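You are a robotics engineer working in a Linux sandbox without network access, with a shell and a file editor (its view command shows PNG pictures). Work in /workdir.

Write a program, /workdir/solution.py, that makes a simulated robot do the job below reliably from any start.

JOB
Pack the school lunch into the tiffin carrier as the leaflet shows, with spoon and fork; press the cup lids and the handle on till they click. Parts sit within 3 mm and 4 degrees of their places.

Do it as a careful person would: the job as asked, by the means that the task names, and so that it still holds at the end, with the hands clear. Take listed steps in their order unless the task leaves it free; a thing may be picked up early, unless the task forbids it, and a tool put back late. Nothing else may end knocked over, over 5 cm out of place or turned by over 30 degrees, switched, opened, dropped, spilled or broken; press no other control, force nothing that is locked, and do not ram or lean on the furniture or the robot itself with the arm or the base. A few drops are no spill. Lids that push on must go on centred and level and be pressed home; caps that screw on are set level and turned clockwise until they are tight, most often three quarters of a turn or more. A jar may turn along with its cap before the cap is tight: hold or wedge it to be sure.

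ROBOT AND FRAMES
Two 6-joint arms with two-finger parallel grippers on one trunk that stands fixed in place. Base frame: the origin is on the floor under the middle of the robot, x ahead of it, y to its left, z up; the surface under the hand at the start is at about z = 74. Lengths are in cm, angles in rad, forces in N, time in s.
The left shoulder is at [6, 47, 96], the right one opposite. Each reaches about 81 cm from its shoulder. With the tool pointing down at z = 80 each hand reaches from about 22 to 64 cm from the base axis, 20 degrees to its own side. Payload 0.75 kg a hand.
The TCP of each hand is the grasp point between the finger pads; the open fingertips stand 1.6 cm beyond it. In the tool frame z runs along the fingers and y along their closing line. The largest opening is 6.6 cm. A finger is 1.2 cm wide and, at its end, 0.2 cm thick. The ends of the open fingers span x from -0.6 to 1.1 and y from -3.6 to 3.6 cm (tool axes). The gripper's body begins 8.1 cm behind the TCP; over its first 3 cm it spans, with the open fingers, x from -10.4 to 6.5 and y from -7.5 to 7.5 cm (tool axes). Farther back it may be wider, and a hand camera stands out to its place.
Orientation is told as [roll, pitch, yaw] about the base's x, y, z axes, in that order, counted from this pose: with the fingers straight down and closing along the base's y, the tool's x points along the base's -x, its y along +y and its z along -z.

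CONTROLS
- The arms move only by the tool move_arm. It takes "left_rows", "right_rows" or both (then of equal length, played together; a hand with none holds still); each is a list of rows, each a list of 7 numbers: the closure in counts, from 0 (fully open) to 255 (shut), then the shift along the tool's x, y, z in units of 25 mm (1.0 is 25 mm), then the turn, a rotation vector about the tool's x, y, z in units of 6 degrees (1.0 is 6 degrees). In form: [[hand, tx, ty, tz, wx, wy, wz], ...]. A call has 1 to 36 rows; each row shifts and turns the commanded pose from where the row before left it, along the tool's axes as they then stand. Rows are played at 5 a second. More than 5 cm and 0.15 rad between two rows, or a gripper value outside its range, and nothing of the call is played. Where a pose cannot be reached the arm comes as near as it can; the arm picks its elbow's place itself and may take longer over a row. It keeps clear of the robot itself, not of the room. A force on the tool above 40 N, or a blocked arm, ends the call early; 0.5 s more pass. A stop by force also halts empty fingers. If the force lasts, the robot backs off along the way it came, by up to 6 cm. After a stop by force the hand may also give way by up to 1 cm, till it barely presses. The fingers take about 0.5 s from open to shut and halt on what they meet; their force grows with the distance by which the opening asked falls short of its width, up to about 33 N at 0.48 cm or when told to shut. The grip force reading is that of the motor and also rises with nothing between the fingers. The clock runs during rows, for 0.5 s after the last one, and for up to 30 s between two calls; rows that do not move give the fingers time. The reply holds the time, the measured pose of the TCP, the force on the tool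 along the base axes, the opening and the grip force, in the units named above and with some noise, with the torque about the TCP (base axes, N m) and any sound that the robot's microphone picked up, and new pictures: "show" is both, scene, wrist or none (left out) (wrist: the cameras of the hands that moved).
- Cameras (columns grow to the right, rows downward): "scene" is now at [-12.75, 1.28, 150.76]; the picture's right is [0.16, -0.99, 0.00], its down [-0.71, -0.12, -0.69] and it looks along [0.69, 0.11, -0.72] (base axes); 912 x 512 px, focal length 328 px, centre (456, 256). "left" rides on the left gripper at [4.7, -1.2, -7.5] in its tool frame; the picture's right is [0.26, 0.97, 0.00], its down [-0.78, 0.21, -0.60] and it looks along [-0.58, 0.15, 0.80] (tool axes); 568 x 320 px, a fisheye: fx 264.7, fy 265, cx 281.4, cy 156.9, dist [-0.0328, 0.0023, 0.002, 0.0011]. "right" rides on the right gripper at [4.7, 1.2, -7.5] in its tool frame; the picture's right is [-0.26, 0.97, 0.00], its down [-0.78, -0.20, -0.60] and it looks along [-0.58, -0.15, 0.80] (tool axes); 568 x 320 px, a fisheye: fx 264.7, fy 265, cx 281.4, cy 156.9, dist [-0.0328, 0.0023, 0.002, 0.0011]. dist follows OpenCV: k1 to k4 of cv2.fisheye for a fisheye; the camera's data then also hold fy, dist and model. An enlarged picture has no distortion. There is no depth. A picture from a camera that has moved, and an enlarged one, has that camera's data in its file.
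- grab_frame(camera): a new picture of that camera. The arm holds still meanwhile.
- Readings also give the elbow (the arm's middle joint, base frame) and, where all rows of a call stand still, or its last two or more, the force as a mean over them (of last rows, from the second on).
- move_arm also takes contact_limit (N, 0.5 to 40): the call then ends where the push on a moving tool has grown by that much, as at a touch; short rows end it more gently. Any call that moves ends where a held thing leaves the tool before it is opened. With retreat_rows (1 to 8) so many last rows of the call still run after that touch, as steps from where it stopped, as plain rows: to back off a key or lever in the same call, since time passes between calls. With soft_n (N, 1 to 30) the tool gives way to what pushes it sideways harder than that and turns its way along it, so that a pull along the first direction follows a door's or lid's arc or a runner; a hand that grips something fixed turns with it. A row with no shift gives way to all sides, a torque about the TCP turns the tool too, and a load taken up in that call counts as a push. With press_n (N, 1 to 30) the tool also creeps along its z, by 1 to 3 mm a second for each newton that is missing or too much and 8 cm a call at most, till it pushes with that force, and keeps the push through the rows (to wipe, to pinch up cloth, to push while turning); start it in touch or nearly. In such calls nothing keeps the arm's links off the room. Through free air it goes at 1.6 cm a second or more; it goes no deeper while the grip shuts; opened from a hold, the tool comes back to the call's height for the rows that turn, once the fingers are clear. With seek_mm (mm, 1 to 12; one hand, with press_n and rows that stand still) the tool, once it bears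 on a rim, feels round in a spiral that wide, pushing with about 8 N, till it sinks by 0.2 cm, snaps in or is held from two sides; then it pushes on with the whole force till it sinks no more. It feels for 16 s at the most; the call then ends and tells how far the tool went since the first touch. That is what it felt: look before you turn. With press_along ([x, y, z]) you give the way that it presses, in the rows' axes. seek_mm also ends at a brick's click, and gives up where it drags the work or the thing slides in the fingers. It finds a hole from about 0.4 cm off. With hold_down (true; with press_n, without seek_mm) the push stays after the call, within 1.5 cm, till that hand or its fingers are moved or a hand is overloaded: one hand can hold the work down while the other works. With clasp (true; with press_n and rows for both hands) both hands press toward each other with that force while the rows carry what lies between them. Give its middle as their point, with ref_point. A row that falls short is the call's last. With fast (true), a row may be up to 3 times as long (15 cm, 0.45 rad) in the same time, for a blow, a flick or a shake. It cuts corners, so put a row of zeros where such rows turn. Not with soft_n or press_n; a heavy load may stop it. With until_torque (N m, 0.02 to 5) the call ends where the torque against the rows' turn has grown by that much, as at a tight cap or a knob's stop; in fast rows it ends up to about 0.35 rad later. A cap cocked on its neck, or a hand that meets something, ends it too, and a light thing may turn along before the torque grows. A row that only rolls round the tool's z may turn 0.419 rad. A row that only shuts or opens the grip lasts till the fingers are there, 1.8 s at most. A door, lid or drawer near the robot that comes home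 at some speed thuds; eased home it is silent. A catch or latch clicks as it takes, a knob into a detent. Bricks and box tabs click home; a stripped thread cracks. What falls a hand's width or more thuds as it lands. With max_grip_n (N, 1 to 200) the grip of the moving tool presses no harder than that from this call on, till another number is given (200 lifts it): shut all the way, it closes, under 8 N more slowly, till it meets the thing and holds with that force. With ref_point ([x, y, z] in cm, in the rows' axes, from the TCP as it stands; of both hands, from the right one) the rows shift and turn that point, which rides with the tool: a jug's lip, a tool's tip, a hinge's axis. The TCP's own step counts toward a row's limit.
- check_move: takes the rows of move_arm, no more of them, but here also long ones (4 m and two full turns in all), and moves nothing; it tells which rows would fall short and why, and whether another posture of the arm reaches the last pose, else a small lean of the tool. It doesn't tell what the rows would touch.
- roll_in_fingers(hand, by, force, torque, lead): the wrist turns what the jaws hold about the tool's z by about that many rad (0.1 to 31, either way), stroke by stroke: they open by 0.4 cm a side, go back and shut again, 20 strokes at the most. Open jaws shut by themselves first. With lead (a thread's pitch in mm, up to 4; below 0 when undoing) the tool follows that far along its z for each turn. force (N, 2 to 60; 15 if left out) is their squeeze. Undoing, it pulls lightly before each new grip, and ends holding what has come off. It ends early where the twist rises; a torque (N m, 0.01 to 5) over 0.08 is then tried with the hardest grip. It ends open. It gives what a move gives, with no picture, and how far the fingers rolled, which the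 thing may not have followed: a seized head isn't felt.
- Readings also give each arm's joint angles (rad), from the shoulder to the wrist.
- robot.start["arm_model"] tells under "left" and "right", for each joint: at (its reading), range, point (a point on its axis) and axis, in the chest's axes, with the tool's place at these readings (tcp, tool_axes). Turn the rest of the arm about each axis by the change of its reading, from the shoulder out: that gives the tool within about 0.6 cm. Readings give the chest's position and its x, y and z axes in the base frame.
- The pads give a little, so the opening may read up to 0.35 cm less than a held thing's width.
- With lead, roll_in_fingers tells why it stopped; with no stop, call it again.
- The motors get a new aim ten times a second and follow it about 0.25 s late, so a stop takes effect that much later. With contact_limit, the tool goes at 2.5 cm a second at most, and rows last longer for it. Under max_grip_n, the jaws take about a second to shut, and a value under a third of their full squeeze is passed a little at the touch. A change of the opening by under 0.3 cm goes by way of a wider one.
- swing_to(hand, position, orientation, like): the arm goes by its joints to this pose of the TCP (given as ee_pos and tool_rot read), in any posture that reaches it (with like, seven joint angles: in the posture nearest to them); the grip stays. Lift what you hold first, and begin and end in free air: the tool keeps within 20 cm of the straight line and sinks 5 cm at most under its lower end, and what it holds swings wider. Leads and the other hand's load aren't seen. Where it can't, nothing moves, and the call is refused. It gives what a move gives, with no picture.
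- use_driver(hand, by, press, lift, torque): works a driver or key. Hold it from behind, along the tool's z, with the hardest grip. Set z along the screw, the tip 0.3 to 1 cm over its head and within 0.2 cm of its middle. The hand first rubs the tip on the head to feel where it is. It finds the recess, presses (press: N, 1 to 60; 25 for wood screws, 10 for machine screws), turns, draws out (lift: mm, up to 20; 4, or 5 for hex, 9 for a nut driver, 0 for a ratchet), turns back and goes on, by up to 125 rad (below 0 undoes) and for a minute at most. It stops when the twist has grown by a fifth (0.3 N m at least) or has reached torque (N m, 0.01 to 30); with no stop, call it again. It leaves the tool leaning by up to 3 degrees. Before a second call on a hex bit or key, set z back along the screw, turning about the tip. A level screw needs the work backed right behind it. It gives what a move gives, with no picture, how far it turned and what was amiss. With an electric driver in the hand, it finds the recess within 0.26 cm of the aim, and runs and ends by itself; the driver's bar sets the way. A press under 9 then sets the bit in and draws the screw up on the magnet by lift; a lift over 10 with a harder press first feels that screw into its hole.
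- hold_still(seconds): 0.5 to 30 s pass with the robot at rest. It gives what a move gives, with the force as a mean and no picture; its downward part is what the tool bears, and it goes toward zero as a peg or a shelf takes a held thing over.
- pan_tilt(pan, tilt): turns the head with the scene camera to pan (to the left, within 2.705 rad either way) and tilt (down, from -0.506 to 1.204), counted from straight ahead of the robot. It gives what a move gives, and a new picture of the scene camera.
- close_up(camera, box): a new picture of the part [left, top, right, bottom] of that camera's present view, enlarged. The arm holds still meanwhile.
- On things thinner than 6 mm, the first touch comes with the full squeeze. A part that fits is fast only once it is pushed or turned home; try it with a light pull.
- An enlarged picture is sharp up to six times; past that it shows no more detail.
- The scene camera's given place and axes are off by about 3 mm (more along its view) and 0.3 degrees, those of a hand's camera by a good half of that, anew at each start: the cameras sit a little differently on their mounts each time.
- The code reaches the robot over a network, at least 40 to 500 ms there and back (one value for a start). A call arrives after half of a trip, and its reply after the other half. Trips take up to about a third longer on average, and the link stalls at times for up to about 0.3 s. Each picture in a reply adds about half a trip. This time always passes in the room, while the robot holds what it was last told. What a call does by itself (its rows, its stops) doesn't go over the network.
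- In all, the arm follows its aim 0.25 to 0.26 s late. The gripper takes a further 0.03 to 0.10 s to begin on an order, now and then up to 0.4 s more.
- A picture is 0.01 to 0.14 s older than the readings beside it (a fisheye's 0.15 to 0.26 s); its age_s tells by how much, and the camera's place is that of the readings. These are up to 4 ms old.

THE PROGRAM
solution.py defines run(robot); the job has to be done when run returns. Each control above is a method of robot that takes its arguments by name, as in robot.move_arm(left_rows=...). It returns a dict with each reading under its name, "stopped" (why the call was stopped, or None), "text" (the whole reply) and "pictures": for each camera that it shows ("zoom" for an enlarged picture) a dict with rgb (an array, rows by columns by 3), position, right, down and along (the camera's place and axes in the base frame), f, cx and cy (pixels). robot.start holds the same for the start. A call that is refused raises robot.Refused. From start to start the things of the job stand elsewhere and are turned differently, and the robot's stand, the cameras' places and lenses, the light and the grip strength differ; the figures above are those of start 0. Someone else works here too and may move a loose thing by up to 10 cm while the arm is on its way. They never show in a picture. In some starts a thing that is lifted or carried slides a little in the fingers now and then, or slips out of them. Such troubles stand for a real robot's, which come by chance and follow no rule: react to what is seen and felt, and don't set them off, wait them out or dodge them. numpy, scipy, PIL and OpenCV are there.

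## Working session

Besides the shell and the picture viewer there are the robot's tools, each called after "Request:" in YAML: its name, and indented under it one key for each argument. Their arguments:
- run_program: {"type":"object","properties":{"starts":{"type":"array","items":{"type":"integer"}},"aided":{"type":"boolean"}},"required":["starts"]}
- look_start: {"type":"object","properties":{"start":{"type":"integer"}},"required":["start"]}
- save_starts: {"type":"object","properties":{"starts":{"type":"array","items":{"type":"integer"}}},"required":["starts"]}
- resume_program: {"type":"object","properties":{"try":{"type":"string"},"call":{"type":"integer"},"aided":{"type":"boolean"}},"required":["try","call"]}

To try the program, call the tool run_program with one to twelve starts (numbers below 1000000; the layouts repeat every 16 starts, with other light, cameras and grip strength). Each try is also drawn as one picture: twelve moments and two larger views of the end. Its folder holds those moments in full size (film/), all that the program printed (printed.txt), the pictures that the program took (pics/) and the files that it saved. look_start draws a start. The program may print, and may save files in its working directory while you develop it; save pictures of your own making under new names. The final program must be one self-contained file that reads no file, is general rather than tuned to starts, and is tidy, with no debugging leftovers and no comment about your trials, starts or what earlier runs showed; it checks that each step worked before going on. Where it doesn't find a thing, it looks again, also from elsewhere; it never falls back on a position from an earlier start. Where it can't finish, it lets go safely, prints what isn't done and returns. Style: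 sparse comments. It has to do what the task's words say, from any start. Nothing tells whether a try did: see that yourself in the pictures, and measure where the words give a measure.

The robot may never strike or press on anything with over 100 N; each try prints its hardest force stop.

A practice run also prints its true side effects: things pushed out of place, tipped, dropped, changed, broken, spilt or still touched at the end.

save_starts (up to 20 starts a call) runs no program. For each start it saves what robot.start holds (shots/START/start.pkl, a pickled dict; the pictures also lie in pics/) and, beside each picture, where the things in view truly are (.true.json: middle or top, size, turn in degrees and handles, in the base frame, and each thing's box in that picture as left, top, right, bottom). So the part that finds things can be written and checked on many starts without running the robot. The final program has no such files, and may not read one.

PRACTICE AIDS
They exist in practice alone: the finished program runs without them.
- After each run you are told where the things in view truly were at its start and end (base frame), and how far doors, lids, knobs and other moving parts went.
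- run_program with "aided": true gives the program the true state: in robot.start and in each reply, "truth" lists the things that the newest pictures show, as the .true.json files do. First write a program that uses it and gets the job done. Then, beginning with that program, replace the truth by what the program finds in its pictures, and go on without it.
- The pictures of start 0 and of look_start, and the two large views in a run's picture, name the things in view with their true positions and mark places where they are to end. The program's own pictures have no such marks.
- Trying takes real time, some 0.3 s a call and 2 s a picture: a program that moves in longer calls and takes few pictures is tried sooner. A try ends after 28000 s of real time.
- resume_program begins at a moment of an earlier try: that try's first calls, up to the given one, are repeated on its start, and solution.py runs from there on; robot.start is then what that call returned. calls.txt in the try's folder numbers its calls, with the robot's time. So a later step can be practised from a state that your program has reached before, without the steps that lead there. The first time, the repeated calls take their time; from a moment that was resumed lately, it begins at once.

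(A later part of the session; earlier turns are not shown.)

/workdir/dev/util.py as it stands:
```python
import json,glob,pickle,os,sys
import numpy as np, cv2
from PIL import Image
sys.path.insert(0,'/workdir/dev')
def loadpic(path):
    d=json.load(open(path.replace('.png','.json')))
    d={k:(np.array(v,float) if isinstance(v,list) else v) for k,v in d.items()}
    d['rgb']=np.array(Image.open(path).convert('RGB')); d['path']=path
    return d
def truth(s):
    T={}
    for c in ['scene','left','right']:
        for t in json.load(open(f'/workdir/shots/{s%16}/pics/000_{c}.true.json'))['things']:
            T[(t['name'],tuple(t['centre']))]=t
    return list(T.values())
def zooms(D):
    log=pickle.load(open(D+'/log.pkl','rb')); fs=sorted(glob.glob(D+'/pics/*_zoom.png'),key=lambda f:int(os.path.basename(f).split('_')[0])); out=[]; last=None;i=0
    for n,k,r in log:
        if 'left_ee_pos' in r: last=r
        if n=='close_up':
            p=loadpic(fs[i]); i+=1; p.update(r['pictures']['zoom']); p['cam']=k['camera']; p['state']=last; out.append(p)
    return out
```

```bash
cd /workdir; cat src/e_find.py src/f_world.py
```

```text
# ---------------------------------------------------------------- finding the things

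AREA = 22.0, 76.0, -26.0, 70.0
COUNTS = {"frame": 1, "noodle tin": 1, "divided tin": 1, "plain tin": 1, "lid": 1, "stand": 1, "handle": 1, "egg": 2,
          "fritter": 4, "sauce cup": 1, "stew cup": 1, "cup lid": 2, "tray": 1}
FOOD = "egg", "fritter"
# A patch of colour on a thing: its name, height and half sizes.
PATCHES = {"fritter": ("fritter", 1.45, 1.4, 1.4), "egg": ("yolk", 1.9, 1.1, 1.1), "sauce cup": ("sauce", 2.8, 1.7, 1.7),
           "stew cup": ("stew", 2.8, 1.7, 1.7), "cup lid": ("teal", 1.2, 2.1, 2.1), "closed cup": ("teal", 3.7, 2.1, 2.1),
           "noodle tin": ("noodle", 4.5, 3.5, 3.5), "handle": ("black", 4.0, 3.2, 0.6),
           "stand": ("wood", 3.0, 2.0, 5.0), "tray": ("steel", 0.3, 10.0, 6.3)}


def resting(thing, slide=0.3, bed=None):
    """A thing that stands on a bed, given by its likely height and the doubt about that; food may also lean."""
    height, lean = thing.pose[2, 3] - TABLE, 0.04 * (thing.kind == "egg")
    bed, rise = bed or ((height, 0.25) if height > 1.2 else (0.15, 0.25) if thing.kind in FOOD else (0, 0.03))
    likely = np.r_[0, 0, bed - height, np.cross(thing.pose[:3, 2], UP) * (lean_of(thing.pose) < 0.5)]
    spread = [slide, slide, rise, lean, lean, 0.3 * slide * bool(thing.shape.turns)]
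    return Loose([thing], spread, shift(*thing.pose[:3, 3]), likely=likely)


def slotted(piece, slot):
    """A spoon or fork that stands in a slot, which sets its turn."""
    off = inv(piece.pose) @ slot
    off = off @ turn(2, piece.shape.askew(yaw_of(off)) - yaw_of(off))
    return Loose([piece], [0.15, 0.15, 0.05, 0.03, 0.05, 0.005], likely=untwist(off))


def seated(thing, entry):
    """A part that has been let go in its place."""
    rise, lean = (0.25, 0.04) if entry.guide else (0.06, 0.03 * (thing.kind == "egg"))
    return Loose([thing], [0.3, 0.3, rise, lean, lean, 0.1 * bool(thing.shape.turns)])


def colour_seeds(view, kind):
    name, z, length, width = PATCHES[kind]
    step = 0.2 if length < 4 else 0.4
    grid = np.stack(np.meshgrid(np.arange(*AREA[:2], step), np.arange(*AREA[2:], step), TABLE + z), -1)[:, :, 0]
    mask, table = (np.float32(view.pick(view.colour(colour) & view.filled, view.project(grid))) for colour in (name, "table"))
    mask, norm, count = (mask - table, np.inf, 1) if kind == "tray" else (mask, 2, COUNTS[kind] + 7)
    n = int((max(length, width) + 3) / step)
    x, y = np.meshgrid(*[np.arange(-n, n + 1) * step] * 2)
    yaws, fits = np.arange(0, np.pi, 0.2) if length != width else [0], []
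    for yaw in yaws:
        u, v = x * np.cos(yaw) + y * np.sin(yaw), y * np.cos(yaw) - x * np.sin(yaw)
        inner, near, far = (np.linalg.norm([u / (length + k), v / (width + k)], norm, axis=0) < 1 for k in (0, 1, 2.5))
        fits.append(cv2.filter2D(mask, -1, inner / inner.sum() - (far & ~near) / (far & ~near).sum()))
    on_table = np.minimum(cv2.GaussianBlur(table, (0, 0), (3 + width) / step) / 0.35, 1)
    best = cv2.GaussianBlur(np.max(fits, axis=0), (0, 0), 1.5) * on_table
    best[grid[..., 0] > AREA[1] - 2 * max(0, width - 2.5)] = 0
    top = (best == cv2.dilate(best, np.ones((int(3 / step) | 1,) * 2))) & (best > 0.2)
    seeds = sorted(zip(-best[top], map(tuple, grid[top]), np.argmax(fits, axis=0)[top]))[:count]
    return [flat(*point[:2], yaw=yaws[i]) for _, point, i in seeds]


def ring_seeds(view, kind):
    found = []
    for x, y in itertools.product(np.arange(AREA[0] + 7, AREA[1], 7.0), np.arange(AREA[2] + 5, AREA[3], 7.0)):
        thing = Thing("plain tin" if "tin" in kind else "lid", flat(x, y))
        found.append((scan([view], thing, 3.6, 0.4), thing.pose))
    return [pose for score, pose in sorted(found, key=lambda item: -item[0])[:9] if score > 0]


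def colour_share(views, name, points, others=(), unseen=0.5):
    hits = np.concatenate([view.pick(view.colour(name), view.project(points[view.sees(points, others)])) for view in views])
    return hits.mean() if len(hits) > 4 else unseen


def patch_share(views, kind, pose, others):
    name, z, length, width = PATCHES[kind]
    return colour_share(views, name, apply(pose, np.vstack([ring(length * k, z, 16, width * k) for k in (0.45, 0.9)])), others)


def edge_share(views, thing, others, chosen):
    hits = [np.zeros(0)]
    for view in views:
        marks = view.outline(thing, others)
        marks = marks[chosen(marks)]
        if len(marks):
            offsets, strength = view.peaks(*view.normals(thing.pose, marks)[1:], marks[:, 9:], 3)
            hits.append(((strength > 0.3) & (np.abs(offsets) < 1.5)).any(1))
    return np.concatenate(hits).sum() / (sum(map(len, hits)) + 1)


def likeness(views, group, others=()):
    """How well a fitted thing's edges and colours agree with the pictures, from 0 to 1."""
    thing = group.things[0]
    others = [other for other in others if other is not thing]
    score = 0.5 + group.support / 2 if thing.kind == "tray" else group.support * min(1, group.count / 25)
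    length, width = thing.shape.corners.max(0)[:2] + 1
    around = apply(thing.pose, ring(length, 0, 40, width) * (1.15 if thing.kind == "tray" else 1))
    if thing.kind not in FOOD and thing.pose[2, 3] < TABLE + 0.3:
        score *= min(1, 0.3 + colour_share(views, "table", around, [thing, *others]) / 0.6)
    if thing.kind in PATCHES:
        score *= min(1, patch_share(views, thing.kind, thing.pose, others) / (0.35 if thing.kind in ("stew cup", "tray") else 0.6))
    elif "tin" in thing.kind:
        score *= 1 - patch_share(views, "noodle tin", thing.pose, others)
    if thing.kind == "egg":
        score *= min(1, 0.3 + colour_share(views, "white", apply(thing.pose, ring(2.1, 1.9, 24, 1.7)), others) / 0.5)
    if thing.kind == "stew cup":
        wall = apply(thing.pose, np.vstack([ring(2.3, z, 24) for z in (1.0, 1.7, 2.4)]))
        score *= 1 - 0.7 * colour_share(views, "bright", wall, [thing, *others], 0)
    if thing.kind == "divided tin":
        score *= min(1, edge_share(views, thing, others, lambda marks: np.isclose(marks[:, 2], DIVIDER)) / 0.6)
    return score


def still_there(views, group, others):
    """Whether a known thing's edges show where it is expected, or else its edges and colours together."""
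    return group.support > (0.3 if group.things[0].kind in ("stand", "tray") else 0.55) or likeness(views, group, others) > 0.33


def overlap(a, b):
    if "tray" in (a.kind, b.kind) and a.kind != b.kind or apart(a.pose, b.pose) > a.shape.radius + b.shape.radius:
        return False
    if a.pose[2, 3] > TABLE + 2 and (b.shape.radius > 5 or abs(a.pose[2, 3] - b.pose[2, 3]) > 1):
        return False
    return any((one.shape.hull.distance(apply(inv(one.pose), other.dots())) < -0.35).mean() > 0.04
               for one, other in ((a, b), (b, a))) or apart(a.pose, b.pose) < 1.5


def in_line(views, a, b):
    """Whether two things of one kind show at the same spot in all pictures."""
    middles = [thing.pose[:3, 3] + UP * thing.shape.height / 2 for thing in (a, b)]
    return a.kind == b.kind and all(np.linalg.norm(np.cross(unit(middles[0] - view.eye), middles[1] - view.eye)) < 1.2 for view in views)


def find(views, kind, known, wall, count=1, least=0.42, seeds=None):
    """The best matches for a kind of thing that take no known thing's place."""
    shape, found = SHAPES[kind], []
    turn_step = min(0.3, 0.5 / shape.radius)
    yaws = np.arange(0, 2 * np.pi / shape.turns, turn_step) if shape.turns else np.zeros(1)
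    if kind in ("tray", "stand", "handle"):
        yaws = np.arange(-0.35, 0.36, turn_step)
    for view in views:
        for seed in (colour_seeds if kind in PATCHES else ring_seeds)(view, kind) if seeds is None else seeds:
            taken = (np.linalg.norm((seed - other.pose)[:3, 3]) < 1.5 and "tray" not in (kind, other.kind) for other in known)
            if seed[1, 3] > wall or any(taken):
                continue
            thing = Thing(kind, seed)
            scan([view], thing, {"tray": 1.2, "stand": 2.4, "handle": 1.6, "noodle tin": 2.4}.get(kind, 0.8), 0.4, yaws)
            scan([view], thing, 0.45, 0.15, np.linspace(-0.6, 0.6, 5) * turn_step if shape.turns else (0,), known)
            group = resting(thing)
            adjust(views, [group], known, reach=0.15)
            thing.score = likeness(views, group, known) * (thing.dots()[:, 1].max() < wall + 2)
            found.append(thing)
    chosen = []
    for thing in sorted(found, key=lambda thing: -thing.score):
        if thing.score > least and not any(overlap(thing, other) or in_line(views, thing, other) for other in [*known, *chosen]):
            chosen.append(thing)
    return chosen[:count]


def find_stack(views, frame, riders):
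    """The matches for a frame with things in it: where it was, and where its edges fit best round about."""
    stack, matches = Thing("frame", frame.pose), []
    stack.shape = copy.copy(frame.shape)
    for part in riders:
        if part.shape.radius > 5:
            stack.shape.take_in(part.shape, inv(frame.pose) @ part.pose)
    for reach, step, yaws in ((1.2, 0.2, np.arange(-0.3, 0.31, 0.04)), (11, 0.4, np.arange(-0.8, 0.81, 0.05))):
        match = copy.copy(stack)
        scan(views, match, reach, step, yaws)
        group = resting(match)
        adjust(views, [group])
        match.score = group.support
        matches += [match] * bool(group.count > 250 and group.support > 0.58)
    return matches


def left_edge(view):
    """The y at which the table's colour ends on the left."""
    x, y = np.meshgrid(np.arange(30, 80.0), np.arange(50, 85, 0.2), indexing="ij")
    yellow = view.pick(view.lab, view.project(np.dstack([x, y, np.full_like(x, TABLE)])))[..., 2]
    step = cv2.filter2D(yellow, -1, np.repeat([[0.2, -0.2]], 5, axis=1), borderType=cv2.BORDER_REPLICATE)
    return y[0, np.clip(step, 0, 5).mean(0).argmax()]


def clutter(view, things, wall):
    """Dots on all that may stand on the table besides the known things: what hides it, as high as that reaches."""
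    free = np.uint8(view.colour("table"))
    for thing in things:
        for piece in [thing.shape.corners] if thing.kind != "frame" else thing.shape.pieces + [ring(6, 0)]:
            outline = cv2.convexHull(np.int32(view.project(apply(thing.pose, piece)) + 0.5))
            cv2.fillConvexPoly(free, outline, 1)
            cv2.polylines(free, [outline], True, 1, int(view.f / 45))
    free = cv2.morphologyEx(cv2.medianBlur(free, 3), cv2.MORPH_CLOSE, np.ones((3, 3)))
    grid = np.stack(np.meshgrid(np.arange(28, 88.0, 1.5), np.arange(-42, wall - 2, 1.5), np.arange(0.2, 33, 1.5) + TABLE), -1)
    taken = np.cumprod(view.pick(free, view.project(grid)) == 0, axis=2) > 0
    return grid[taken & ~binary_erosion(taken, border_value=1)]


# ---------------------------------------------------------------- the table

MIDDLE = np.array([47.0, 21.0, TABLE + 3])
SLOTS = shift(0, 3.2, 0.6), shift(0, -3.2, 0.6)
ON_RIM = 0.2, 0.25
CUTLERY = "spoon", "fork"
TINS = "noodle tin", "plain tin", "divided tin"


class World:
    """What is known of the table, and the ways to look at it."""

    def __init__(self, link, arms):
        self.link, self.arms = link, arms
        self.head = Camera([0.35, 0.35, 0.6, 0.006, 0.006, 0.006])
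        self.things, self.clutter, self.wall = [], np.zeros((0, 3)), np.inf
        self.snags = []
        self.whole = None

    def all(self, *kinds):
        return [thing for thing in self.things if thing.kind in kinds]

    def frame(self):
        return self.all("frame")[0]

    def loads(self):
        for arm in self.arms:
            if arm.load:
                arm.load.pose = arm.pose() @ arm.grip
        return [arm.load for arm in self.arms if arm.load]

    def riders(self, thing):
        """What stands in the frame, or in the cutlery stand."""
        reach = {"frame": POCKET + 0.5, "stand": 4.2}.get(thing.kind, 0)
        return [other for other in self.things if other is not thing and apart(other.pose, thing.pose) < reach
                and other.pose[2, 3] > TABLE + 0.25 and other not in self.loads()]

    def scene_view(self, picture):
        view = View(picture, self.head, camera_pose(picture))
        view.blockers = [(solid, inv(view.pose) @ pose) for arm in self.arms for solid, pose in arm.body()]
        return view

    def turn_head(self, pan=0.3, tilt=0.8):
        self.whole = self.scene_view(self.link.call("pan_tilt", pan=pan, tilt=tilt)["pictures"]["scene"])
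        self.wall = left_edge(self.whole)

    def map_room(self):
        self.whole.update()
        self.wall = left_edge(self.whole) + 0.2
        self.clutter = clutter(self.whole, self.things, self.wall)

    def scene(self, focus=MIDDLE, zoom=2.2):
        half = self.whole.size / 2 / zoom
        middle = np.clip(self.whole.project(focus), half, self.whole.size - half)
        corners = [int(v) for v in np.r_[middle - half, middle + half]]
        return self.scene_view(self.link.call("close_up", camera="scene", box=corners)["pictures"]["zoom"])

    def hand(self, arm, calibrated=True):
        picture = straightened(self.link.call("grab_frame", camera=arm.side)["pictures"][arm.side])
        q, fingers = arm.read_joints(), [(arm.solid(pieces=3), inv(arm.eye()))]
        if calibrated:
            return View(picture, Camera([0.1] * 3 + [0.003] * 3, arm.gain), arm.camera(q, arm.errors), fingers)
        return View(picture, arm, q, fingers)

    def close_views(self, arm, thing):
        return [self.hand(arm), self.scene(apply(thing.pose, UP * thing.shape.height / 2), 5)]

    def fit(self, arm, views, groups, reach=0.3):
        """Fits things to a hand's picture (the first) and others, and learns from it where that hand is."""
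        before = views[0].pose
        adjust(views, groups, self.things, [views[0].owner], reach)
        arm.nudge = views[0].pose @ inv(before) @ arm.nudge
        if arm.load:
            arm.grip = inv(arm.pose()) @ arm.load.pose

    def standing(self, thing, slide=0.3):
        """The thing, with all that it carries, as it may move in a fit."""
        if thing.kind == "frame":
            return Loose([thing], [slide, slide, 0, 0, 0, 0.15 * slide], riders=self.riders(thing))
        if thing.packed:
            return Loose([thing], [slide, slide, 0, 0, 0, 0.2 * slide * bool(thing.shape.turns)])
        for stand, offset in itertools.product(self.all("stand"), SLOTS):
            slot = stand.pose @ offset
            if thing.kind in CUTLERY and apart(slot, thing.pose) < 2 and lean_of(thing.pose) < 0.5:
                return slotted(thing, slot)
        return resting(thing, slide, thing.kind in FOOD and self.bed(thing))

    def bed(self, food):
        """How high above the table food lies, and the doubt about that; None where it isn't known what it lies on."""
        height, tin = food.pose[2, 3] - TABLE, self.open_tin()
        if height > 1.2:
            floor = tin.pose[2, 3] + tin.shape.floor - TABLE if tin else np.inf
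            return (floor, 0.06) if abs(height - floor) < 0.5 else None
        for tray in self.all("tray"):
            inside = min(TRAY - np.abs(apply(inv(tray.pose), food.pose[:3, 3])[:2]))
            return (0.38, 0.08) if inside > 1.8 else (0, 0.05) if inside < -1.8 else ON_RIM

    def survey(self, views):
        """Looks for the things that are not known yet."""
        for kind in COUNTS:
            if self.lacking(kind):
                self.things += (self.with_cutlery(views, find(views, kind, self.things, self.wall, 4, 0.25)) if kind == "stand"
                                else find(views, kind, self.things, self.wall, self.lacking(kind), 0.38))

    def lacking(self, kind):
        return COUNTS[kind] - len(self.all(kind))

    def with_cutlery(self, views, stands):
        """The likeliest stand with the spoon and the fork in their slots; nothing if no stand holds any."""
        others, best = [thing for thing in self.things if thing.kind not in (*CUTLERY, "stand")], (0.12, [])
        for stand, slots in itertools.product(stands, (SLOTS, SLOTS[::-1])):
            pair = [Thing(kind, stand.pose @ offset) for kind, offset in zip(CUTLERY, slots)]
            groups = [slotted(piece, piece.pose) for piece in pair]
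            adjust(views, groups, [stand, *others], reach=0.5)
            heads = [edge_share(views, piece, [*others, *pair], lambda marks: marks[:, 2] > 9) for piece in pair]
            best = max(best, (stand.score * np.mean(heads + [group.support for group in groups]), [stand, *pair]), key=first)
        return best[1]

    def sort_cutlery(self, views):
        """Tells which slot of the stand holds the spoon and which the fork."""
        found = self.with_cutlery(views, self.all("stand"))
        if found:
            self.things = [thing for thing in self.things if thing.kind not in CUTLERY] + found[1:]

    def refresh(self, arm, views):
        """Fits all things that stand about anew, and looks for those that are gone; tells whether any has moved."""
        carried = self.loads() + self.riders(self.frame())
        groups = [self.standing(thing) for thing in self.things if thing not in carried]
        self.fit(arm, views, groups)
        gone = []
        for group in groups:
            thing = group.things[0]
            if group.shows() and still_there(views, group, self.things):
                thing.lost = False
            else:
                group.undo()
                if group.shows() and thing.kind not in CUTLERY and not thing.lost:
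                    thing.lost = True
                    gone.append((thing, thing.pose))
        return any([self.find_again(thing, views) and apart(thing.pose, was) > 0.5 for thing, was in gone])

    def open_tin(self):
        tins = [tin for tin in self.all(*TINS, "lid") if tin.packed]
        top = max(tins, key=lambda tin: tin.pose[2, 3], default=None)
        return top if top and top.kind != "lid" else None

    def find_again(self, thing, views):
        """Looks for a lost thing on the table and in the open tin."""
        riders, home, tin = self.riders(thing), thing.pose, self.open_tin()
        known = [other for other in self.things if not other.lost and other is not thing and other not in riders]
        if thing.kind == "frame" and riders:
            matches = find_stack(views, thing, riders)
        else:
            matches = [match for match in find(views, thing.kind, known, self.wall, 3, 0.45)
                       if apart(match.pose, home) < 20 or match.score > 0.7]
            if tin and thing.shape.radius < 3 and apart(home, tin.pose) < 16:
                spots = [spot for spot in itertools.product(np.arange(-3.75, 4, 1.5), repeat=2) if np.hypot(*spot) < 4.5]
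                seeds = [tin.pose @ shift(*spot, tin.shape.floor + rise) for spot in spots for rise in (0, 1.5, 3.0)]
                seeds = [seed for seed in seeds if patch_share(views, thing.kind, seed, known) > 0.2]
                for match in find(views, thing.kind, known, self.wall, 4, 0.45, seeds):
                    match.score -= 0.15 * abs(match.pose[2, 3] - tin.pose[2, 3] - tin.shape.floor)
                    matches += [match] * bool(match.score > 0.35 and apart(match.pose, tin.pose) < 6.2 - thing.shape.radius)
        if not matches:
            return False
        found = max(matches, key=lambda match: match.score).pose
        back = yaw_of(home) - yaw_of(found)
        found = found @ turn(2, back - thing.shape.askew(back))
        thing.pose, thing.lost = found, False
        for rider in riders:
            rider.pose = found @ inv(home) @ rider.pose
        return True
```

```bash
cd /workdir; cat src/b_shapes.py; sed -n 1,99p src/a_geom.py
```

```text
# ---------------------------------------------------------------- shapes

TIP = 1.6
FULL_GAP = 6.6
POST = 6.25
POCKET = 7.6
CAP_SEAT = 2.2
DIVIDER = 3.0
TRAY = 10.8, 7.0
# How a thing's inside differs from its outside in Lab colour; zeros stand for any difference.
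ANY, DARK = (0, 0, 0), (-1, 0, 0)
TEAL, BROWN, YELLOW = (0, -1.2, -0.6), (-0.2, 1.4, 0.2), (0, 0, 1)


def box(x0, x1, y0, y1, z0, z1):
    return np.array(list(itertools.product((x0, x1), (y0, y1), (z0, z1))), float)


def ring(r, z, n=16, wide=None):
    a = (np.arange(n) + 0.5) * 2 * np.pi / n
    return np.column_stack([r * np.cos(a), (wide or r) * np.sin(a), np.full(n, float(z))])


def segment(a, b, step):
    n = max(2, int(np.linalg.norm(np.subtract(b, a)) / step))
    return np.linspace(a, b, 2 * n + 1)[1::2]


class Solid:
    """Convex pieces, each given by its corners."""

    def __init__(self, pieces):
        faces = [np.unique(ConvexHull(piece).equations.round(4), axis=0) for piece in pieces]
        most = max(map(len, faces))
        self.planes = np.array([np.resize(f, (most, 4)) for f in faces], np.float32)
        self.corners = np.vstack(pieces)

    def heights(self, points):
        return self.planes[..., :3] @ np.asarray(points, np.float32).T + self.planes[..., 3:]

    def distance(self, points):
        return self.heights(points).max(1).min(0)

    def hides(self, points, eye, grown):
        a, b = self.heights([eye]) - grown, self.heights(points) - grown
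        cross = a / np.where(np.abs(a - b) < 1e-6, 1e-6, a - b)
        enter = np.where(a > 0, np.where(b < 0, cross, 2), 0).max(1)
        leave = np.where((a <= 0) & (b > 0), cross, 1).min(1)
        return (enter < leave).any(0)


class Shape:
    """A part: convex pieces, dots on its surface, and the edges and round skins that show in pictures."""

    def __init__(self, radius, height, turns, weight=0.3, floor=0.0):
        self.radius, self.height, self.turns, self.weight, self.floor = radius, height, turns, weight, floor
        self.pieces = []
        self.dots = np.zeros((0, 3))
        self.edges = np.zeros((0, 12))
        self.skins = np.zeros((0, 9))

    def fill(self, corners, dots):
        self.pieces.append(corners)
        self.dots = np.vstack([self.dots, dots])

    def edge(self, points, along, out, tone):
        self.edges = np.vstack([self.edges, np.hstack(np.broadcast_arrays(points, unit(along), out, tone))])

    def skin(self, points, normals, tone):
        self.skins = np.vstack([self.skins, np.hstack(np.broadcast_arrays(points, unit(normals), tone))])

    def circle(self, r, z, tone=ANY, wide=None):
        points = ring(r, z, int(24 + 10 * r), wide)
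        self.edge(points, np.roll(points, -1, 0) - np.roll(points, 1, 0), points * [1, 1, 0], tone)

    def line(self, *corners, step=0.4):
        for a, b in zip(corners, corners[1:]):
            self.edge(segment(a, b, step), np.subtract(b, a), UP, ANY)

    def oblong(self, x0, x1, y0, y1, z, step=0.25):
        self.line((x0, y0, z), (x1, y0, z), (x1, y1, z), (x0, y1, z), (x0, y0, z), step=step)

    def block(self, *bounds, marked=(), step=0.5):
        corners = box(*bounds)
        pairs = [(a, b) for a, b in itertools.combinations(corners, 2) if (a != b).sum() == 1]
        self.fill(corners, np.vstack([corners] + [segment(a, b, 0.6) for a, b in pairs]))
        for a, b in pairs:
            if np.argmax(a != b) in marked:
                self.line(a, b, step=step)

    def drum(self, r, z0, z1, tone=None, at=np.eye(4)):
        levels = np.linspace(z0, z1, int((z1 - z0) / 1.2) + 2)
        dots = [ring(r, z, int(8 + r * (18 if z == z1 else 7))) for z in levels] + [ring(r / 2, z1, 12)]
        self.fill(apply(at, np.vstack([ring(r, z0), ring(r, z1)])), apply(at, np.vstack(dots)))
        if tone:
            points = np.vstack([ring(r, z, 90) for z in segment(z0 + 0.15, z1 - 0.15, 0.35)])
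            self.skin(apply(at, points), points * [1, 1, 0] @ at[:3, :3].T, tone)

    def ball(self, size, z, tone):
        def sphere(n):
            height, angle = np.linspace(-1, 1, 2 * n + 1)[1::2], np.arange(n) * 2.39996
            across = np.sqrt(1 - height ** 2)
            return np.column_stack([across * np.cos(angle), across * np.sin(angle), height])
        self.fill(sphere(20) * size + UP * z, sphere(90) * size + UP * z)
        self.skin(sphere(1500) * size + UP * z, sphere(1500) / size, tone)

    def wall(self, r, z0, z1):
        self.drum(r, z0, z1)
        self.pieces.pop()
        self.dots = self.dots[:-12]
        rim = ring(r, 0)
        for pair in zip(rim, np.roll(rim, 1, 0)):
            self.pieces.append(np.array([p * k + UP * z for p in pair for k in (0.972, 1) for z in (z0, z1)]))

    def take_in(self, other, pose):
        """Adds the pieces and edges of another part, which stands at this pose."""
        self.pieces = self.pieces + [apply(pose, piece) for piece in other.pieces]
        edges = other.edges
        self.edge(apply(pose, edges[:, :3]), edges[:, 3:6] @ pose[:3, :3].T, edges[:, 6:9] @ pose[:3, :3].T, edges[:, 9:])
        self.finish()

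    def askew(self, yaw):
        """How far this yaw is from the nearest at which the part looks as it does unturned."""
        return wrap(yaw, 2 * np.pi / self.turns) if self.turns else 0.0

    def finish(self):
        self.solid = Solid(self.pieces)
        self.corners = self.solid.corners[ConvexHull(self.solid.corners).vertices]
        self.hull = Solid([self.corners])
        return self


def tin_shape(turns, floor):
    tin = Shape(5.85, 5.6, turns, 1.3 * floor, floor)
    tin.wall(5.85, 0.6, 5.6)
    tin.drum(5.6, 0, floor)
    tin.circle(5.85, 5.6)
    tin.circle(5.7, 5.6)
    tin.circle(5.85, 0.6)
    return tin


def cup_shape():
    cup = Shape(2.2, 3.1, 0)
    cup.wall(2.2, 0, 3.1)
    cup.drum(2.1, 0, 2.6)
    cup.circle(2.2, 3.1)
    cup.circle(2.08, 3.1)
    return cup


def cap_shape(z):
    cap = Shape(2.5, z + 1.3, 0)
    cap.drum(2.5, z, z + 1.3, TEAL)
    cap.circle(2.5, z, TEAL)
    cap.circle(2.48, z + 1.25, TEAL)
    return cap


def cutlery_shape():
    piece = Shape(1.4, 13.0, 2)
    piece.block(-0.125, 0.125, -0.55, 0.55, 0, 8.8, marked=(2,), step=0.3)
    return piece


def make_shapes():
    frame = Shape(8.2, 19.7, 2, 1.0)
    frame.wall(5.85, 0, 0.9)
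    frame.circle(5.85, 0.9)
    frame.circle(5.55, 0.9)
    for side in (-1, 1):
        u, p = side * POST, side * POCKET
        frame.block(u - 0.15, u + 0.15, -0.9, 0.9, 0, 18.2, marked=(2,), step=0.8)
        frame.block(u - 0.15, u + 0.15, -0.475, 0.475, 18.2, 19.7, marked=(2,), step=0.25)
        frame.block(p - 0.55, p + 0.55, -0.95, 0.95, 8.3, 13.5, marked=(2,), step=0.6)
        frame.oblong(p - 0.55, p + 0.55, -0.95, 0.95, 13.5)
        frame.oblong(p - 0.25, p + 0.25, -0.69, 0.69, 13.5)

    divided = tin_shape(4, 0.8)
    divided.block(-5.6, 5.6, -0.06, 0.06, 0.8, DIVIDER)
    divided.block(-0.06, 0.06, -5.6, 5.6, 0.8, DIVIDER)
    for side in (-0.06, 0.06):
        divided.line((-5.5, side, DIVIDER), (5.5, side, DIVIDER))
        divided.line((side, -5.5, DIVIDER), (side, 5.5, DIVIDER))
    crest = segment((-5.6, 0, DIVIDER), (5.6, 0, DIVIDER), 0.12)
    divided.dots = np.vstack([divided.dots, crest, crest[:, [1, 0, 2]]])

    lid = Shape(5.85, 2.8, 0, 0.8)
    lid.drum(5.85, 0, 0.8)
    lid.drum(3.0, 0.8, 1.3)
    lid.drum(1.3, 1.3, 2.8)
    lid.circle(5.85, 0.7)
    lid.circle(1.28, 2.8)

    egg = Shape(2.55, 1.9, 2)
    egg.fill(np.vstack([ring(2.55, 1.9, 12, 2.05), ring(1.3, 0.2, 12, 1.05)]),
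             np.vstack([ring(2.55, 1.9, 50, 2.05), ring(2.1, 0.9, 20, 1.7), ring(1.2, 1.9, 8)]))
    egg.circle(2.55, 1.9, wide=2.05)
    egg.circle(1.27, 1.92, YELLOW)

    fritter = Shape(1.75, 2.9, 0)
    fritter.ball(np.array([1.7, 1.7, 1.44]), 1.45, BROWN)

    closed = cap_shape(CAP_SEAT)
    closed.drum(2.2, 0, CAP_SEAT)

    handle = Shape(7.0, 4.8, 2)
    handle.block(-6.9, 6.9, -1.3, 1.3, 0, 0.4)
    handle.oblong(-6.9, 6.9, -1.3, 1.3, 0.4, step=0.35)
    handle.drum(0.8, -3.3, 3.3, DARK, shift(z=4.0) @ turn(1, np.pi / 2))
    for side in (-1, 1):
        handle.oblong(side * POST - 0.275, side * POST + 0.275, -0.64, 0.64, 0.4, step=0.15)
        handle.block(side * 4.4 - 0.25, side * 4.4 + 0.25, -0.25, 0.25, 0.4, 4.1)

    spoon = cutlery_shape()
    spoon.ball(np.array([0.25, 1.4, 2.1]), 10.9, ANY)
    spoon.skins = spoon.skins[np.abs(spoon.skins[:, 3]) < 0.95]

    fork = cutlery_shape()
    fork.block(-0.125, 0.125, -1.1, 1.1, 9.6, 13.0, marked=(2,), step=0.3)

    stand = Shape(6.0, 3.6, 2)
    stand.block(-2.5, 2.5, -5.5, 5.5, 0, 3.6, marked=(0, 1))

    tray = Shape(12.0, 0.9, 2)
    for side in (-1, 1):
        tray.block(-9.8, 9.8, side * 6.7 - 0.25, side * 6.7 + 0.25, 0, 0.8)
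        tray.block(side * 10.5 - 0.25, side * 10.5 + 0.25, -6.0, 6.0, 0, 0.8)
        tray.line((-8.5, side * 6.97, 0.7), (8.5, side * 6.97, 0.7))
        tray.line((side * 10.8, -4.8, 0.7), (side * 10.8, 4.8, 0.7))

    shapes = {"frame": frame, "noodle tin": tin_shape(0, 2.8), "plain tin": tin_shape(0, 0.8), "divided tin": divided,
              "lid": lid, "egg": egg, "fritter": fritter, "stew cup": cup_shape(), "sauce cup": cup_shape(),
              "cup lid": cap_shape(0), "closed cup": closed, "handle": handle, "spoon": spoon, "fork": fork, "stand": stand, "tray": tray}
    return {kind: shape.finish() for kind, shape in shapes.items()}


SHAPES = make_shapes()


@functools.lru_cache(None)
def hand_solid(sign, gap, pieces=None):
    """The two fingers, then the gripper's body, cameras and wrist, in the tool frame."""
    finger = np.vstack([box(-0.35, 0.9, 0, 0.2, TIP, TIP), box(-2.5, 2.55, 0.35, 2.7, -3.7, -3.7),
                        box(-3.0, 3.0, 0.45, 2.8, -5.1, -5.1), box(-2.2, 2.2, 0.45, 2.8, -7.4, -7.4)]) + [0, gap / 2, 0]
    depth_camera = np.vstack([box(-11.2, -7.0, -2.4, 2.4, -9.4, -9.4), box(-11.3, -5.8, -2.4, 2.4, -11.5, -11.5),
                              box(-10.5, -5.8, -2.4, 2.4, -13.4, -13.4)])
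    rail = np.vstack([box(-2.2, 2.2, -7.5, 7.5, -10.2, -7.4), box(-3.7, 3.2, -2.5, 2.5, -10.2, -7.9)])
    return Solid([finger, finger * [1, -1, 1], rail,
                  box(3.0, 6.5, sign * 1.2 - 1, sign * 1.2 + 1, -9.3, -7.0), depth_camera,
                  box(-7.0, 2.0, -2.3, 2.3, -13.6, -10.0), box(-3.0, 3.0, -2.8, 2.8, -22.0, -13.6)][:pieces])


UPPER_ARM = Solid([box(-9.5, 4.5, -5, 5, -31, 4.5)])
FOREARM = Solid([box(-4, 4, -4, 4, -31, 3), box(-4, 4, -6, 6, -33, -19)])
LIMB_DOTS = np.vstack([ring(4.5, z, 8) for z in range(-30, 3, 3)])


class Thing:
    def __init__(self, kind, pose):
        self.kind, self.pose = kind, pose
        self.shape = SHAPES[kind]
        self.packed = self.lost = self.clicked = False
        self.score = 1.0

    def dots(self):
        return apply(self.pose, self.shape.dots)
"""Packs the tiffin carrier as its leaflet shows. Lengths are in cm, angles in rad; poses are 4 x 4 matrices."""
import copy
import functools
import itertools
import re
from typing import NamedTuple

import cv2
import numpy as np
from numpy.linalg import inv
from scipy.ndimage import binary_erosion
from scipy.optimize import least_squares
from scipy.spatial import ConvexHull, cKDTree
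from scipy.spatial.transform import Rotation

TABLE = 74.0
DOWN = np.diag([-1.0, 1.0, -1.0, 1.0])
UP = np.array([0.0, 0.0, 1.0])


class Trouble(Exception):
    """A step that did not work and may be tried again."""


class Slipped(Trouble):
    """A load that has left the fingers."""


class GiveUp(Exception):
    """A step that cannot be done."""


def shift(x=0.0, y=0.0, z=0.0):
    T = np.eye(4)
    T[:3, 3] = x, y, z
    return T


def turn(axis, angle):
    T = np.eye(4)
    i, j = (axis + 1) % 3, (axis + 2) % 3
    T[i, i] = T[j, j] = np.cos(angle)
    T[j, i] = np.sin(angle)
    T[i, j] = -T[j, i]
    return T


def twist(x):
    """The pose for a shift and a rotation vector."""
    T = shift(*x[:3])
    T[:3, :3] = cv2.Rodrigues(np.array(x[3:6], float))[0]
    return T


def untwist(T):
    return np.r_[T[:3, 3], Rotation.from_matrix(T[:3, :3]).as_rotvec()]


def apply(T, points):
    return np.asarray(points, float) @ T[:3, :3].T + T[:3, 3]


def flat(x, y, z=TABLE, yaw=0.0):
    return shift(x, y, z) @ turn(2, yaw)


def yaw_of(T):
    return np.arctan2(T[1, 0], T[0, 0])


def lean_of(T):
    return np.arccos(np.clip(T[2, 2], -1, 1))


def level(T):
    return flat(*T[:3, 3], yaw_of(T))


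def wrap(angle, period=2 * np.pi):
    return (angle + period / 2) % period - period / 2


def unit(v):
    return v / (np.linalg.norm(v, axis=-1, keepdims=True) + 1e-12)


def apart(A, B):
    return np.linalg.norm(A[:2, 3] - B[:2, 3])


def first(items):
    return items[0]


def between(A, B, step=1.0, angle=0.08):
    """Poses on the straight way from A (left out) to B."""
    x = untwist(inv(A) @ B)
    n = int(max(np.linalg.norm(x[:3]) / step, np.linalg.norm(x[3:]) / angle)) + 1
    return [A @ twist(x * i / n) for i in range(1, n)] + [B]
```

```bash
cd /workdir; sed -n 150,281p src/d_vision.py; cat dev/lib.py | head -150
```

```text
class Loose:
    """Things that move as one in a fit, by a shift and turn about `pivot` that lies within about `spread` of `likely`."""

    def __init__(self, things, spread, pivot=None, riders=(), likely=0):
        self.things, self.spread, self.likely = things, np.maximum(spread, 1e-5), likely
        self.pivot = things[0].pose if pivot is None else pivot
        self.homes = {thing: thing.pose for thing in (*things, *riders)}
        self.errors = np.zeros(6)
        self.support, self.count, self.doubt = 0.0, 0, self.spread

    def update(self):
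        moved = self.pivot @ twist(self.errors) @ inv(self.pivot)
        for thing, home in self.homes.items():
            thing.pose = moved @ home

    def undo(self):
        self.errors = np.zeros(6)
        self.update()

    def shows(self):
        """Whether enough of it was in view to judge by."""
        return self.count >= (120 if self.things[0].kind == "frame" else 25)


def adjust(views, groups, others=(), cameras=(), reach=0.3):
    """Moves the groups, and the cameras named, till the things' edges lie on those in the pictures."""
    unknowns = [*groups, *cameras]
    ends = np.cumsum([0] + [len(unknown.spread) for unknown in unknowns])
    slots = {unknown: slice(a, b) for unknown, a, b in zip(unknowns, ends, ends[1:])}
    spread = np.concatenate([unknown.spread for unknown in unknowns])
    everything = {*others, *(thing for group in groups for thing in group.things)}
    widths = [*np.geomspace(max(reach, 0.05), 0.04, 3 + int(reach * 12)), 0.03, 0.03]
    for round_, width in enumerate(widths):
        if round_ in (0, len(widths) - 3):
            sights = [(view, group, thing, view.outline(thing, everything))
                      for view in views for group in groups for thing in group.things]
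        levers = {view: camera_levers(view) for view in views if view.owner in cameras}
        normal = np.diag(spread ** -2.0)
        pull = np.concatenate([unknown.likely - unknown.errors for unknown in unknowns]) / spread ** 2
        tally = {group: np.zeros(2) for group in groups}
        for view, group, thing, marks in sights:
            if len(marks) < 4:
                continue
            points, pixels, across = view.normals(thing.pose, marks)
            depth = np.maximum(view.depth(points), 1)
            scale = view.f / depth
            blur = np.clip(width * scale, 0.8, 14)
            offsets, strength = view.peaks(pixels, across, marks[:, 9:], np.ceil(2.5 * blur.max()))
            weights = strength * np.exp(-0.5 * (offsets / blur[:, None]) ** 2)
            total = weights.sum(1)
            target = (weights * offsets).sum(1) / (total + 1e-9)
            trust = total / (total + 0.25) / (0.3 + (0.025 * scale) ** 2 + 0.1 * blur ** 2) / 3
            tally[group] += (((strength > 0.2) & (np.abs(offsets) < np.maximum(1.1, 0.06 * scale)[:, None])).any(1).sum(), len(marks))
            slope = np.column_stack([across * scale[:, None], -((pixels - view.centre) * across).sum(1) / depth])
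            slope = slope @ view.pose[:3, :3].T
            rows = np.zeros((len(marks), len(spread)))
            about = group.pivot @ shift(*group.errors[:3])
            rows[:, slots[group]] = np.hstack([slope @ about[:3, :3], np.cross(points - about[:3, 3], slope) @ about[:3, :3]])
            if view in levers:
                rows[:, slots[view.owner]] = -np.hstack([slope, np.cross(points - view.eye, slope)]) @ levers[view]
            normal += rows.T @ (rows * trust[:, None])
            pull += rows.T @ (target * trust)
        step = np.linalg.solve(normal, pull)
        for unknown in unknowns:
            unknown.errors = unknown.errors + step[slots[unknown]]
        for item in [*groups, *views]:
            item.update()
    doubt = np.sqrt(np.diag(np.linalg.inv(normal)))
    for group in groups:
        group.count, group.doubt = tally[group][1], doubt[slots[group]]
        group.support = tally[group][0] / max(group.count, 1)


def camera_levers(view):
    """How each unknown of a camera shifts and turns it."""
    errors = view.owner.errors
    nudged = [view.owner.camera(view.state, errors + 1e-4 * unit_step) for unit_step in np.eye(len(errors))]
    turns = [T[:3, :3] @ view.pose[:3, :3].T for T in nudged]
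    return np.array([[*(T[:3, 3] - view.eye), R[2, 1], R[0, 2], R[1, 0]] for T, R in zip(nudged, turns)]).T / 1e-4


def scan(views, thing, reach, step, yaws=(0,), others=()):
    """Slides and turns a thing to where its edges fit the pictures best; gives how well they do."""
    steps = np.arange(-round(reach / step), round(reach / step) + 1) * step
    moves = np.stack(np.meshgrid(steps, steps, 0), -1).reshape(-1, 3)
    home, best = thing.pose, (-1, thing.pose)
    for yaw in yaws:
        thing.pose = home @ turn(2, yaw)
        scores, count = np.zeros(len(moves)), 0
        for view in views:
            marks = view.outline(thing, others)
            if len(marks) >= 10:
                points, _, across = view.normals(thing.pose, marks[::len(marks) // 110 + 1])
                slack = 1.2 * step * view.f / view.depth(home[:3, 3])
                scores += view.match(view.project(points + moves[:, None]), across, slack) * len(marks)
                count += len(marks)
        if count and scores.max() / (count + 10) > best[0]:
            best = scores.max() / (count + 10), shift(*moves[scores.argmax()]) @ thing.pose
    thing.pose = best[1]
    return best[0]


def aim_roughly(view, things, reach):
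    """Points of the things, and where the picture shows them if its camera is turned by up to `reach`."""
    marks = [view.normals(thing.pose, view.outline(thing, things)) for thing in things]
    points, across = (np.vstack([mark[i] for mark in marks]) for i in (0, 2))
    points, across = points[::len(points) // 300 + 1], across[::len(points) // 300 + 1]
    local, best = apply(inv(view.pose), points), np.zeros(3)
    for span in (reach, reach / 5):
        steps = np.linspace(-span, span, 21)
        turns = best + np.stack(np.meshgrid(steps, steps, steps[2::4] * 0.8), -1).reshape(-1, 3)
        rays = local @ Rotation.from_rotvec(turns).as_matrix()
        pixels = view.centre + view.f * rays[..., :2] / rays[..., 2:]
        scores = view.match(pixels, across, max(3, span * view.f / 6))
        best = turns[scores.argmax()]
    return points[::10], pixels[scores.argmax()][::10]


def calibrate_roughly(arm, views, things):
    for reach in (0.16, 0.06):
        matches = [aim_roughly(view, things, reach) for view in views]

        def misfit(errors):
            arm.errors = errors * arm.spread
            misses = []
            for view, (points, pixels) in zip(views, matches):
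                view.update()
                miss = (view.project(points) - pixels).ravel() / 4
                misses.append(miss / (1 + np.mean(miss ** 2)) ** 0.4)
            return np.concatenate([errors, *misses])
        misfit(least_squares(misfit, arm.errors / arm.spread, max_nfev=30).x)
import glob,sys,os,pickle,time,json
sys.path.insert(0,'/workdir/dev')
for _f in sorted(glob.glob('/workdir/src/*.py')): exec(compile(open(_f).read(),_f,'exec'))
from util import loadpic,truth,zooms
from PIL import Image
np.set_printoptions(linewidth=200,suppress=True,precision=2)
def show(view,things,others=(),k=1,crop=None):
    im=np.clip(cv2.cvtColor(view.hsv,cv2.COLOR_HSV2RGB)*255,0,255).astype(np.uint8); im=cv2.resize(im,None,fx=k,fy=k,interpolation=cv2.INTER_CUBIC)
    allp=[]
    for t in things:
        m=view.outline(t,[*things,*others])
        if len(m)==0: continue
        P,u,n=view.normals(t.pose,m); o,s=view.peaks(u,n,m[:,9:],3); ok=((s>.2)&(abs(o)<np.maximum(1.1,.06*view.f/view.depth(P))[:,None])).any(1); allp.append(u)
        for p,g in zip((u+.5)*k-.5,ok): im[int(p[1]+.5):int(p[1]+.5)+1+(k>1.9),int(p[0]+.5):int(p[0]+.5)+1+(k>1.9)]=(0,255,0) if g else (255,0,255)
    if crop and allp:
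        u=np.vstack(allp)*k; a=np.maximum(u.min(0)-crop,0).astype(int); b=(u.max(0)+crop).astype(int); im=im[a[1]:b[1],a[0]:b[0]]
    return im
def sheet(ims,path='/workdir/pics/a.png',W=1600):
    rows=[[]]
    for im in ims:
        if sum(i.shape[1]+4 for i in rows[-1])+im.shape[1]>W and rows[-1]: rows.append([])
        rows[-1].append(im)
    R=[np.hstack([np.pad(i,((0,max(j.shape[0] for j in r)-i.shape[0]),(0,4),(0,0))) for i in r]) for r in rows]
    w=max(i.shape[1] for i in R); Image.fromarray(np.vstack([np.pad(i,((0,4),(0,w-i.shape[1]),(0,0))) for i in R])).save(path)
KIND={'tiffin carrier frame':'frame','tiffin carrier lid':'lid','boiled egg half':'egg','sweet rice fritter':'fritter','tiffin spoon':'spoon','tiffin fork':'fork','carrier handle':'handle'}
def true_things(s):
    out=[]
    for t in truth(s):
        k=KIND.get(t['name'],t['name'])
        if k not in SHAPES: continue
        c=t['centre']; z=t['foot_top_z'][0] if t['tilt']<4 else c[2]-SHAPES[k].height/2
        out.append(Thing(k,flat(c[0],c[1],z,np.radians(t['yaw']))))
    return out
def Head(): return Camera([0.35, 0.35, 0.6, 0.006, 0.006, 0.006])
class FakeRobot:
    class Refused(Exception): pass
    def __init__(s,start): s.start=start
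def restore(path):
    class U(pickle.Unpickler):
        def persistent_load(s,p):
            if p[0]=='solid': o=Solid.__new__(Solid); o.planes,o.corners=p[1:]; return o
            return SHAPES[p[1]] if p[0]=='shape' else globals()[p[1]](*p[2]) if p[0]=='tuple' else globals()[p[1]]
    return U(open(path,'rb')).load()
def rundir(run): return glob.glob('/workdir/runs/%s'%run+'*'*('_' not in run))[0]
def ck(run,n): return restore(rundir(run)+'/ck_%s.pkl'%n)[0]
@functools.lru_cache(None)
def picfiles(run):
    log=pickle.load(open(rundir(run)+'/log.pkl','rb')); cs=[e[0] for e in log if e[1] in('close_up','grab_frame','pan_tilt')]
    fs=sorted(glob.glob(rundir(run)+'/pics/*.png'),key=lambda f:int(os.path.basename(f).split('_')[0])); return dict(zip(cs[::-1],fs[::-1]))
def picture(run,call):
    f=picfiles(run)[call]; p=loadpic(f); return straightened(p) if 'dist' in p else p
def fitcase(run,n):
    """views, groups and things just before the fit at call n"""
    d=restore(rundir(run)+'/f%04d.pkl'%n); d['views']=[View(picture(run,v['call']),v['owner'],v['state'],v['blockers']) for v in d['views']]; return d
def fmt(T): x=untwist(T); return '[%.2f %.2f %.2f | %.1f %.1f %.1f]'%(*x[:3],*np.degrees(x[3:]))
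def draw_solid(im,view,solid,pose,k=1):
    for planes in solid.planes:
        P=solid.corners[np.abs((planes[:,:3]@solid.corners.T+planes[:,3:]).max(0))<2e-3]
        cv2.polylines(im,[cv2.convexHull(np.int32((view.project(apply(pose,P))+.5)*k))],True,(0,255,255),1)
    return im
def plan_view(world,k=6,extra=()):
    im=np.full((70*k,135*k,3),255,np.uint8); px=lambda p:(int((90-p[1])*k),int((90-p[0])*k))
    for x in range(20,91,10): cv2.line(im,px((x,90)),px((x,-45)),(220,220,220)); cv2.putText(im,str(x),px((x,90)),0,.4,(0,0,0))
    for y in range(-40,91,10): cv2.line(im,px((90,y)),px((20,y)),(220,220,220)); cv2.putText(im,str(y),px((21,y)),0,.4,(0,0,0))
    c=world.clutter
    for p in c[np.argsort(c[:,2])]: h=min(1,(p[2]-74)/30); cv2.circle(im,px(p),k//2,(int(255*h),int(200*(1-h)),int(255*(1-h))),-1)
    for t in world.things:
        for p in t.dots(): cv2.circle(im,px(p),0,(0,0,0),-1)
    return im
def played(run,job,call,side='left'):
    """commanded tool poses (true frame) of a call, rebuilt backwards from its final reading"""
    log=pickle.load(open(rundir(run)+'/log.pkl','rb')); e=[e for e in log if e[0]==call][0]; arm=job.arms[side=='right']
    job.link.now=e[3]; T=arm.read_pose(); out=[]
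    for row in e[2][side+'_rows'][::-1]:
        out.append(arm.solve(T)); T=T@inv(twist(np.array(row[1:])*np.repeat([2.5,np.radians(6)],3)))
    return [arm.solve(T)]+out[::-1]
def logof(run): return pickle.load(open(rundir(run)+'/log.pkl','rb'))
def begin_views(run):
    n=min(int(f.split('_')[-1][:-4]) for f in glob.glob(rundir(run)+'/ck_*')); J=ck(run,n); W=J.world; V=[]; now=J.link.now
    for c,name,k,r in logof(run):
        if c>n: break
        if 'left_ee_pos' in r: J.link.now=r
        if name=='pan_tilt': pass
        elif name=='close_up' and not V: V.append(W.scene_view(picture(run,c)))
        elif name=='grab_frame':
            a=J.arms[k['camera']=='right']; V.append(View(picture(run,c),a,a.read_joints(),[(a.solid(pieces=3),inv(a.eye()))]))
    J.link.now=now
    return J,V
```

```bash
cd /workdir/runs; ls | tail -8; grep -n "PRINT\|REPLY" 025_start14/log.txt | cut -c1-260 | tail -12; echo; grep -n "PRINT\|REPLY" 025_start15/log.txt | cut -c1-260 | tail -12; echo; grep -n "PRINT\|REPLY" 025_start2/log.txt | cut -c1-200 | tail -30
```

```text
023_start9
024_start12
025_start10
025_start13
025_start14
025_start15
025_start2
025_start5
20:  42  137.4 REPLY move_arm stopped in row 1 (left hand): the held thing left the tool; the commanded pose is now the measured one stopped in row 1 (left hand): the held thing left the tool; the commanded pose is now the measured one
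21:  42  137.4 PRINT Trying again: the left arm was stopped: stopped in row 1 (left hand): the held thing left the tool; the commanded pose is now the measured one.
210: 241  502.1 REPLY move_arm None heard: snap
259: 299  644.2 REPLY move_arm None heard: snap
478: 511 1050.2 REPLY move_arm stopped in row 13 (left hand): the held thing left the tool; the commanded pose is now the measured one heard: thud / stopped in row 13 (left hand): the held thing left the tool; the commanded pose is now the measured one
479: 511 1050.2 PRINT Trying again: the left arm was stopped: stopped in row 13 (left hand): the held thing left the tool; the commanded pose is now the measured one.
495: 538 1139.1 PRINT Stopping: I can't find: handle
496: 538 1139.1 PRINT left: ['handle', 'spoon', 'fork']

213: 249  484.4 REPLY move_arm None heard: snap
269: 308  563.1 REPLY move_arm None heard: snap
343: 383  694.5 REPLY move_arm stopped in row 3 (left hand): the held thing left the tool; the commanded pose is now the measured one stopped in row 3 (left hand): the held thing left the tool; the commanded pose is now the measured one
344: 383  694.5 PRINT Trying again: the left arm was stopped: stopped in row 3 (left hand): the held thing left the tool; the commanded pose is now the measured one.
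350: 389  709.7 PRINT The fritter may be a little off, and the fingers can't get at it.
585: 649 1178.4 REPLY move_arm None heard: snap
656: 723 1275.7 PRINT left: []

167: 219  444.0 REPLY move_arm stopped in row 8 (left hand): the held thing left the tool; the commanded pose is now the measured one stopped in row 8 (left hand): the held thing left the tool; the co
168: 219  444.0 PRINT Trying again: the left arm was stopped: stopped in row 8 (left hand): the held thing left the tool; the commanded pose is now the measured one.
245: 311  598.2 REPLY move_arm None heard: snap
275: 343  650.7 REPLY move_arm None heard: snap
525: 604 1122.3 PRINT Trying again: a straight move is out of reach.
580: 662 1196.0 REPLY move_arm None heard: snap
741: 865 1423.6 PRINT Trying again: the fork does not go into its place.
787: 934 1503.3 PRINT Trying again: the fork is not where it was.
804: 962 1618.0 PRINT Stopping: I can't find: fork
805: 962 1618.0 PRINT left: ['fork']
```

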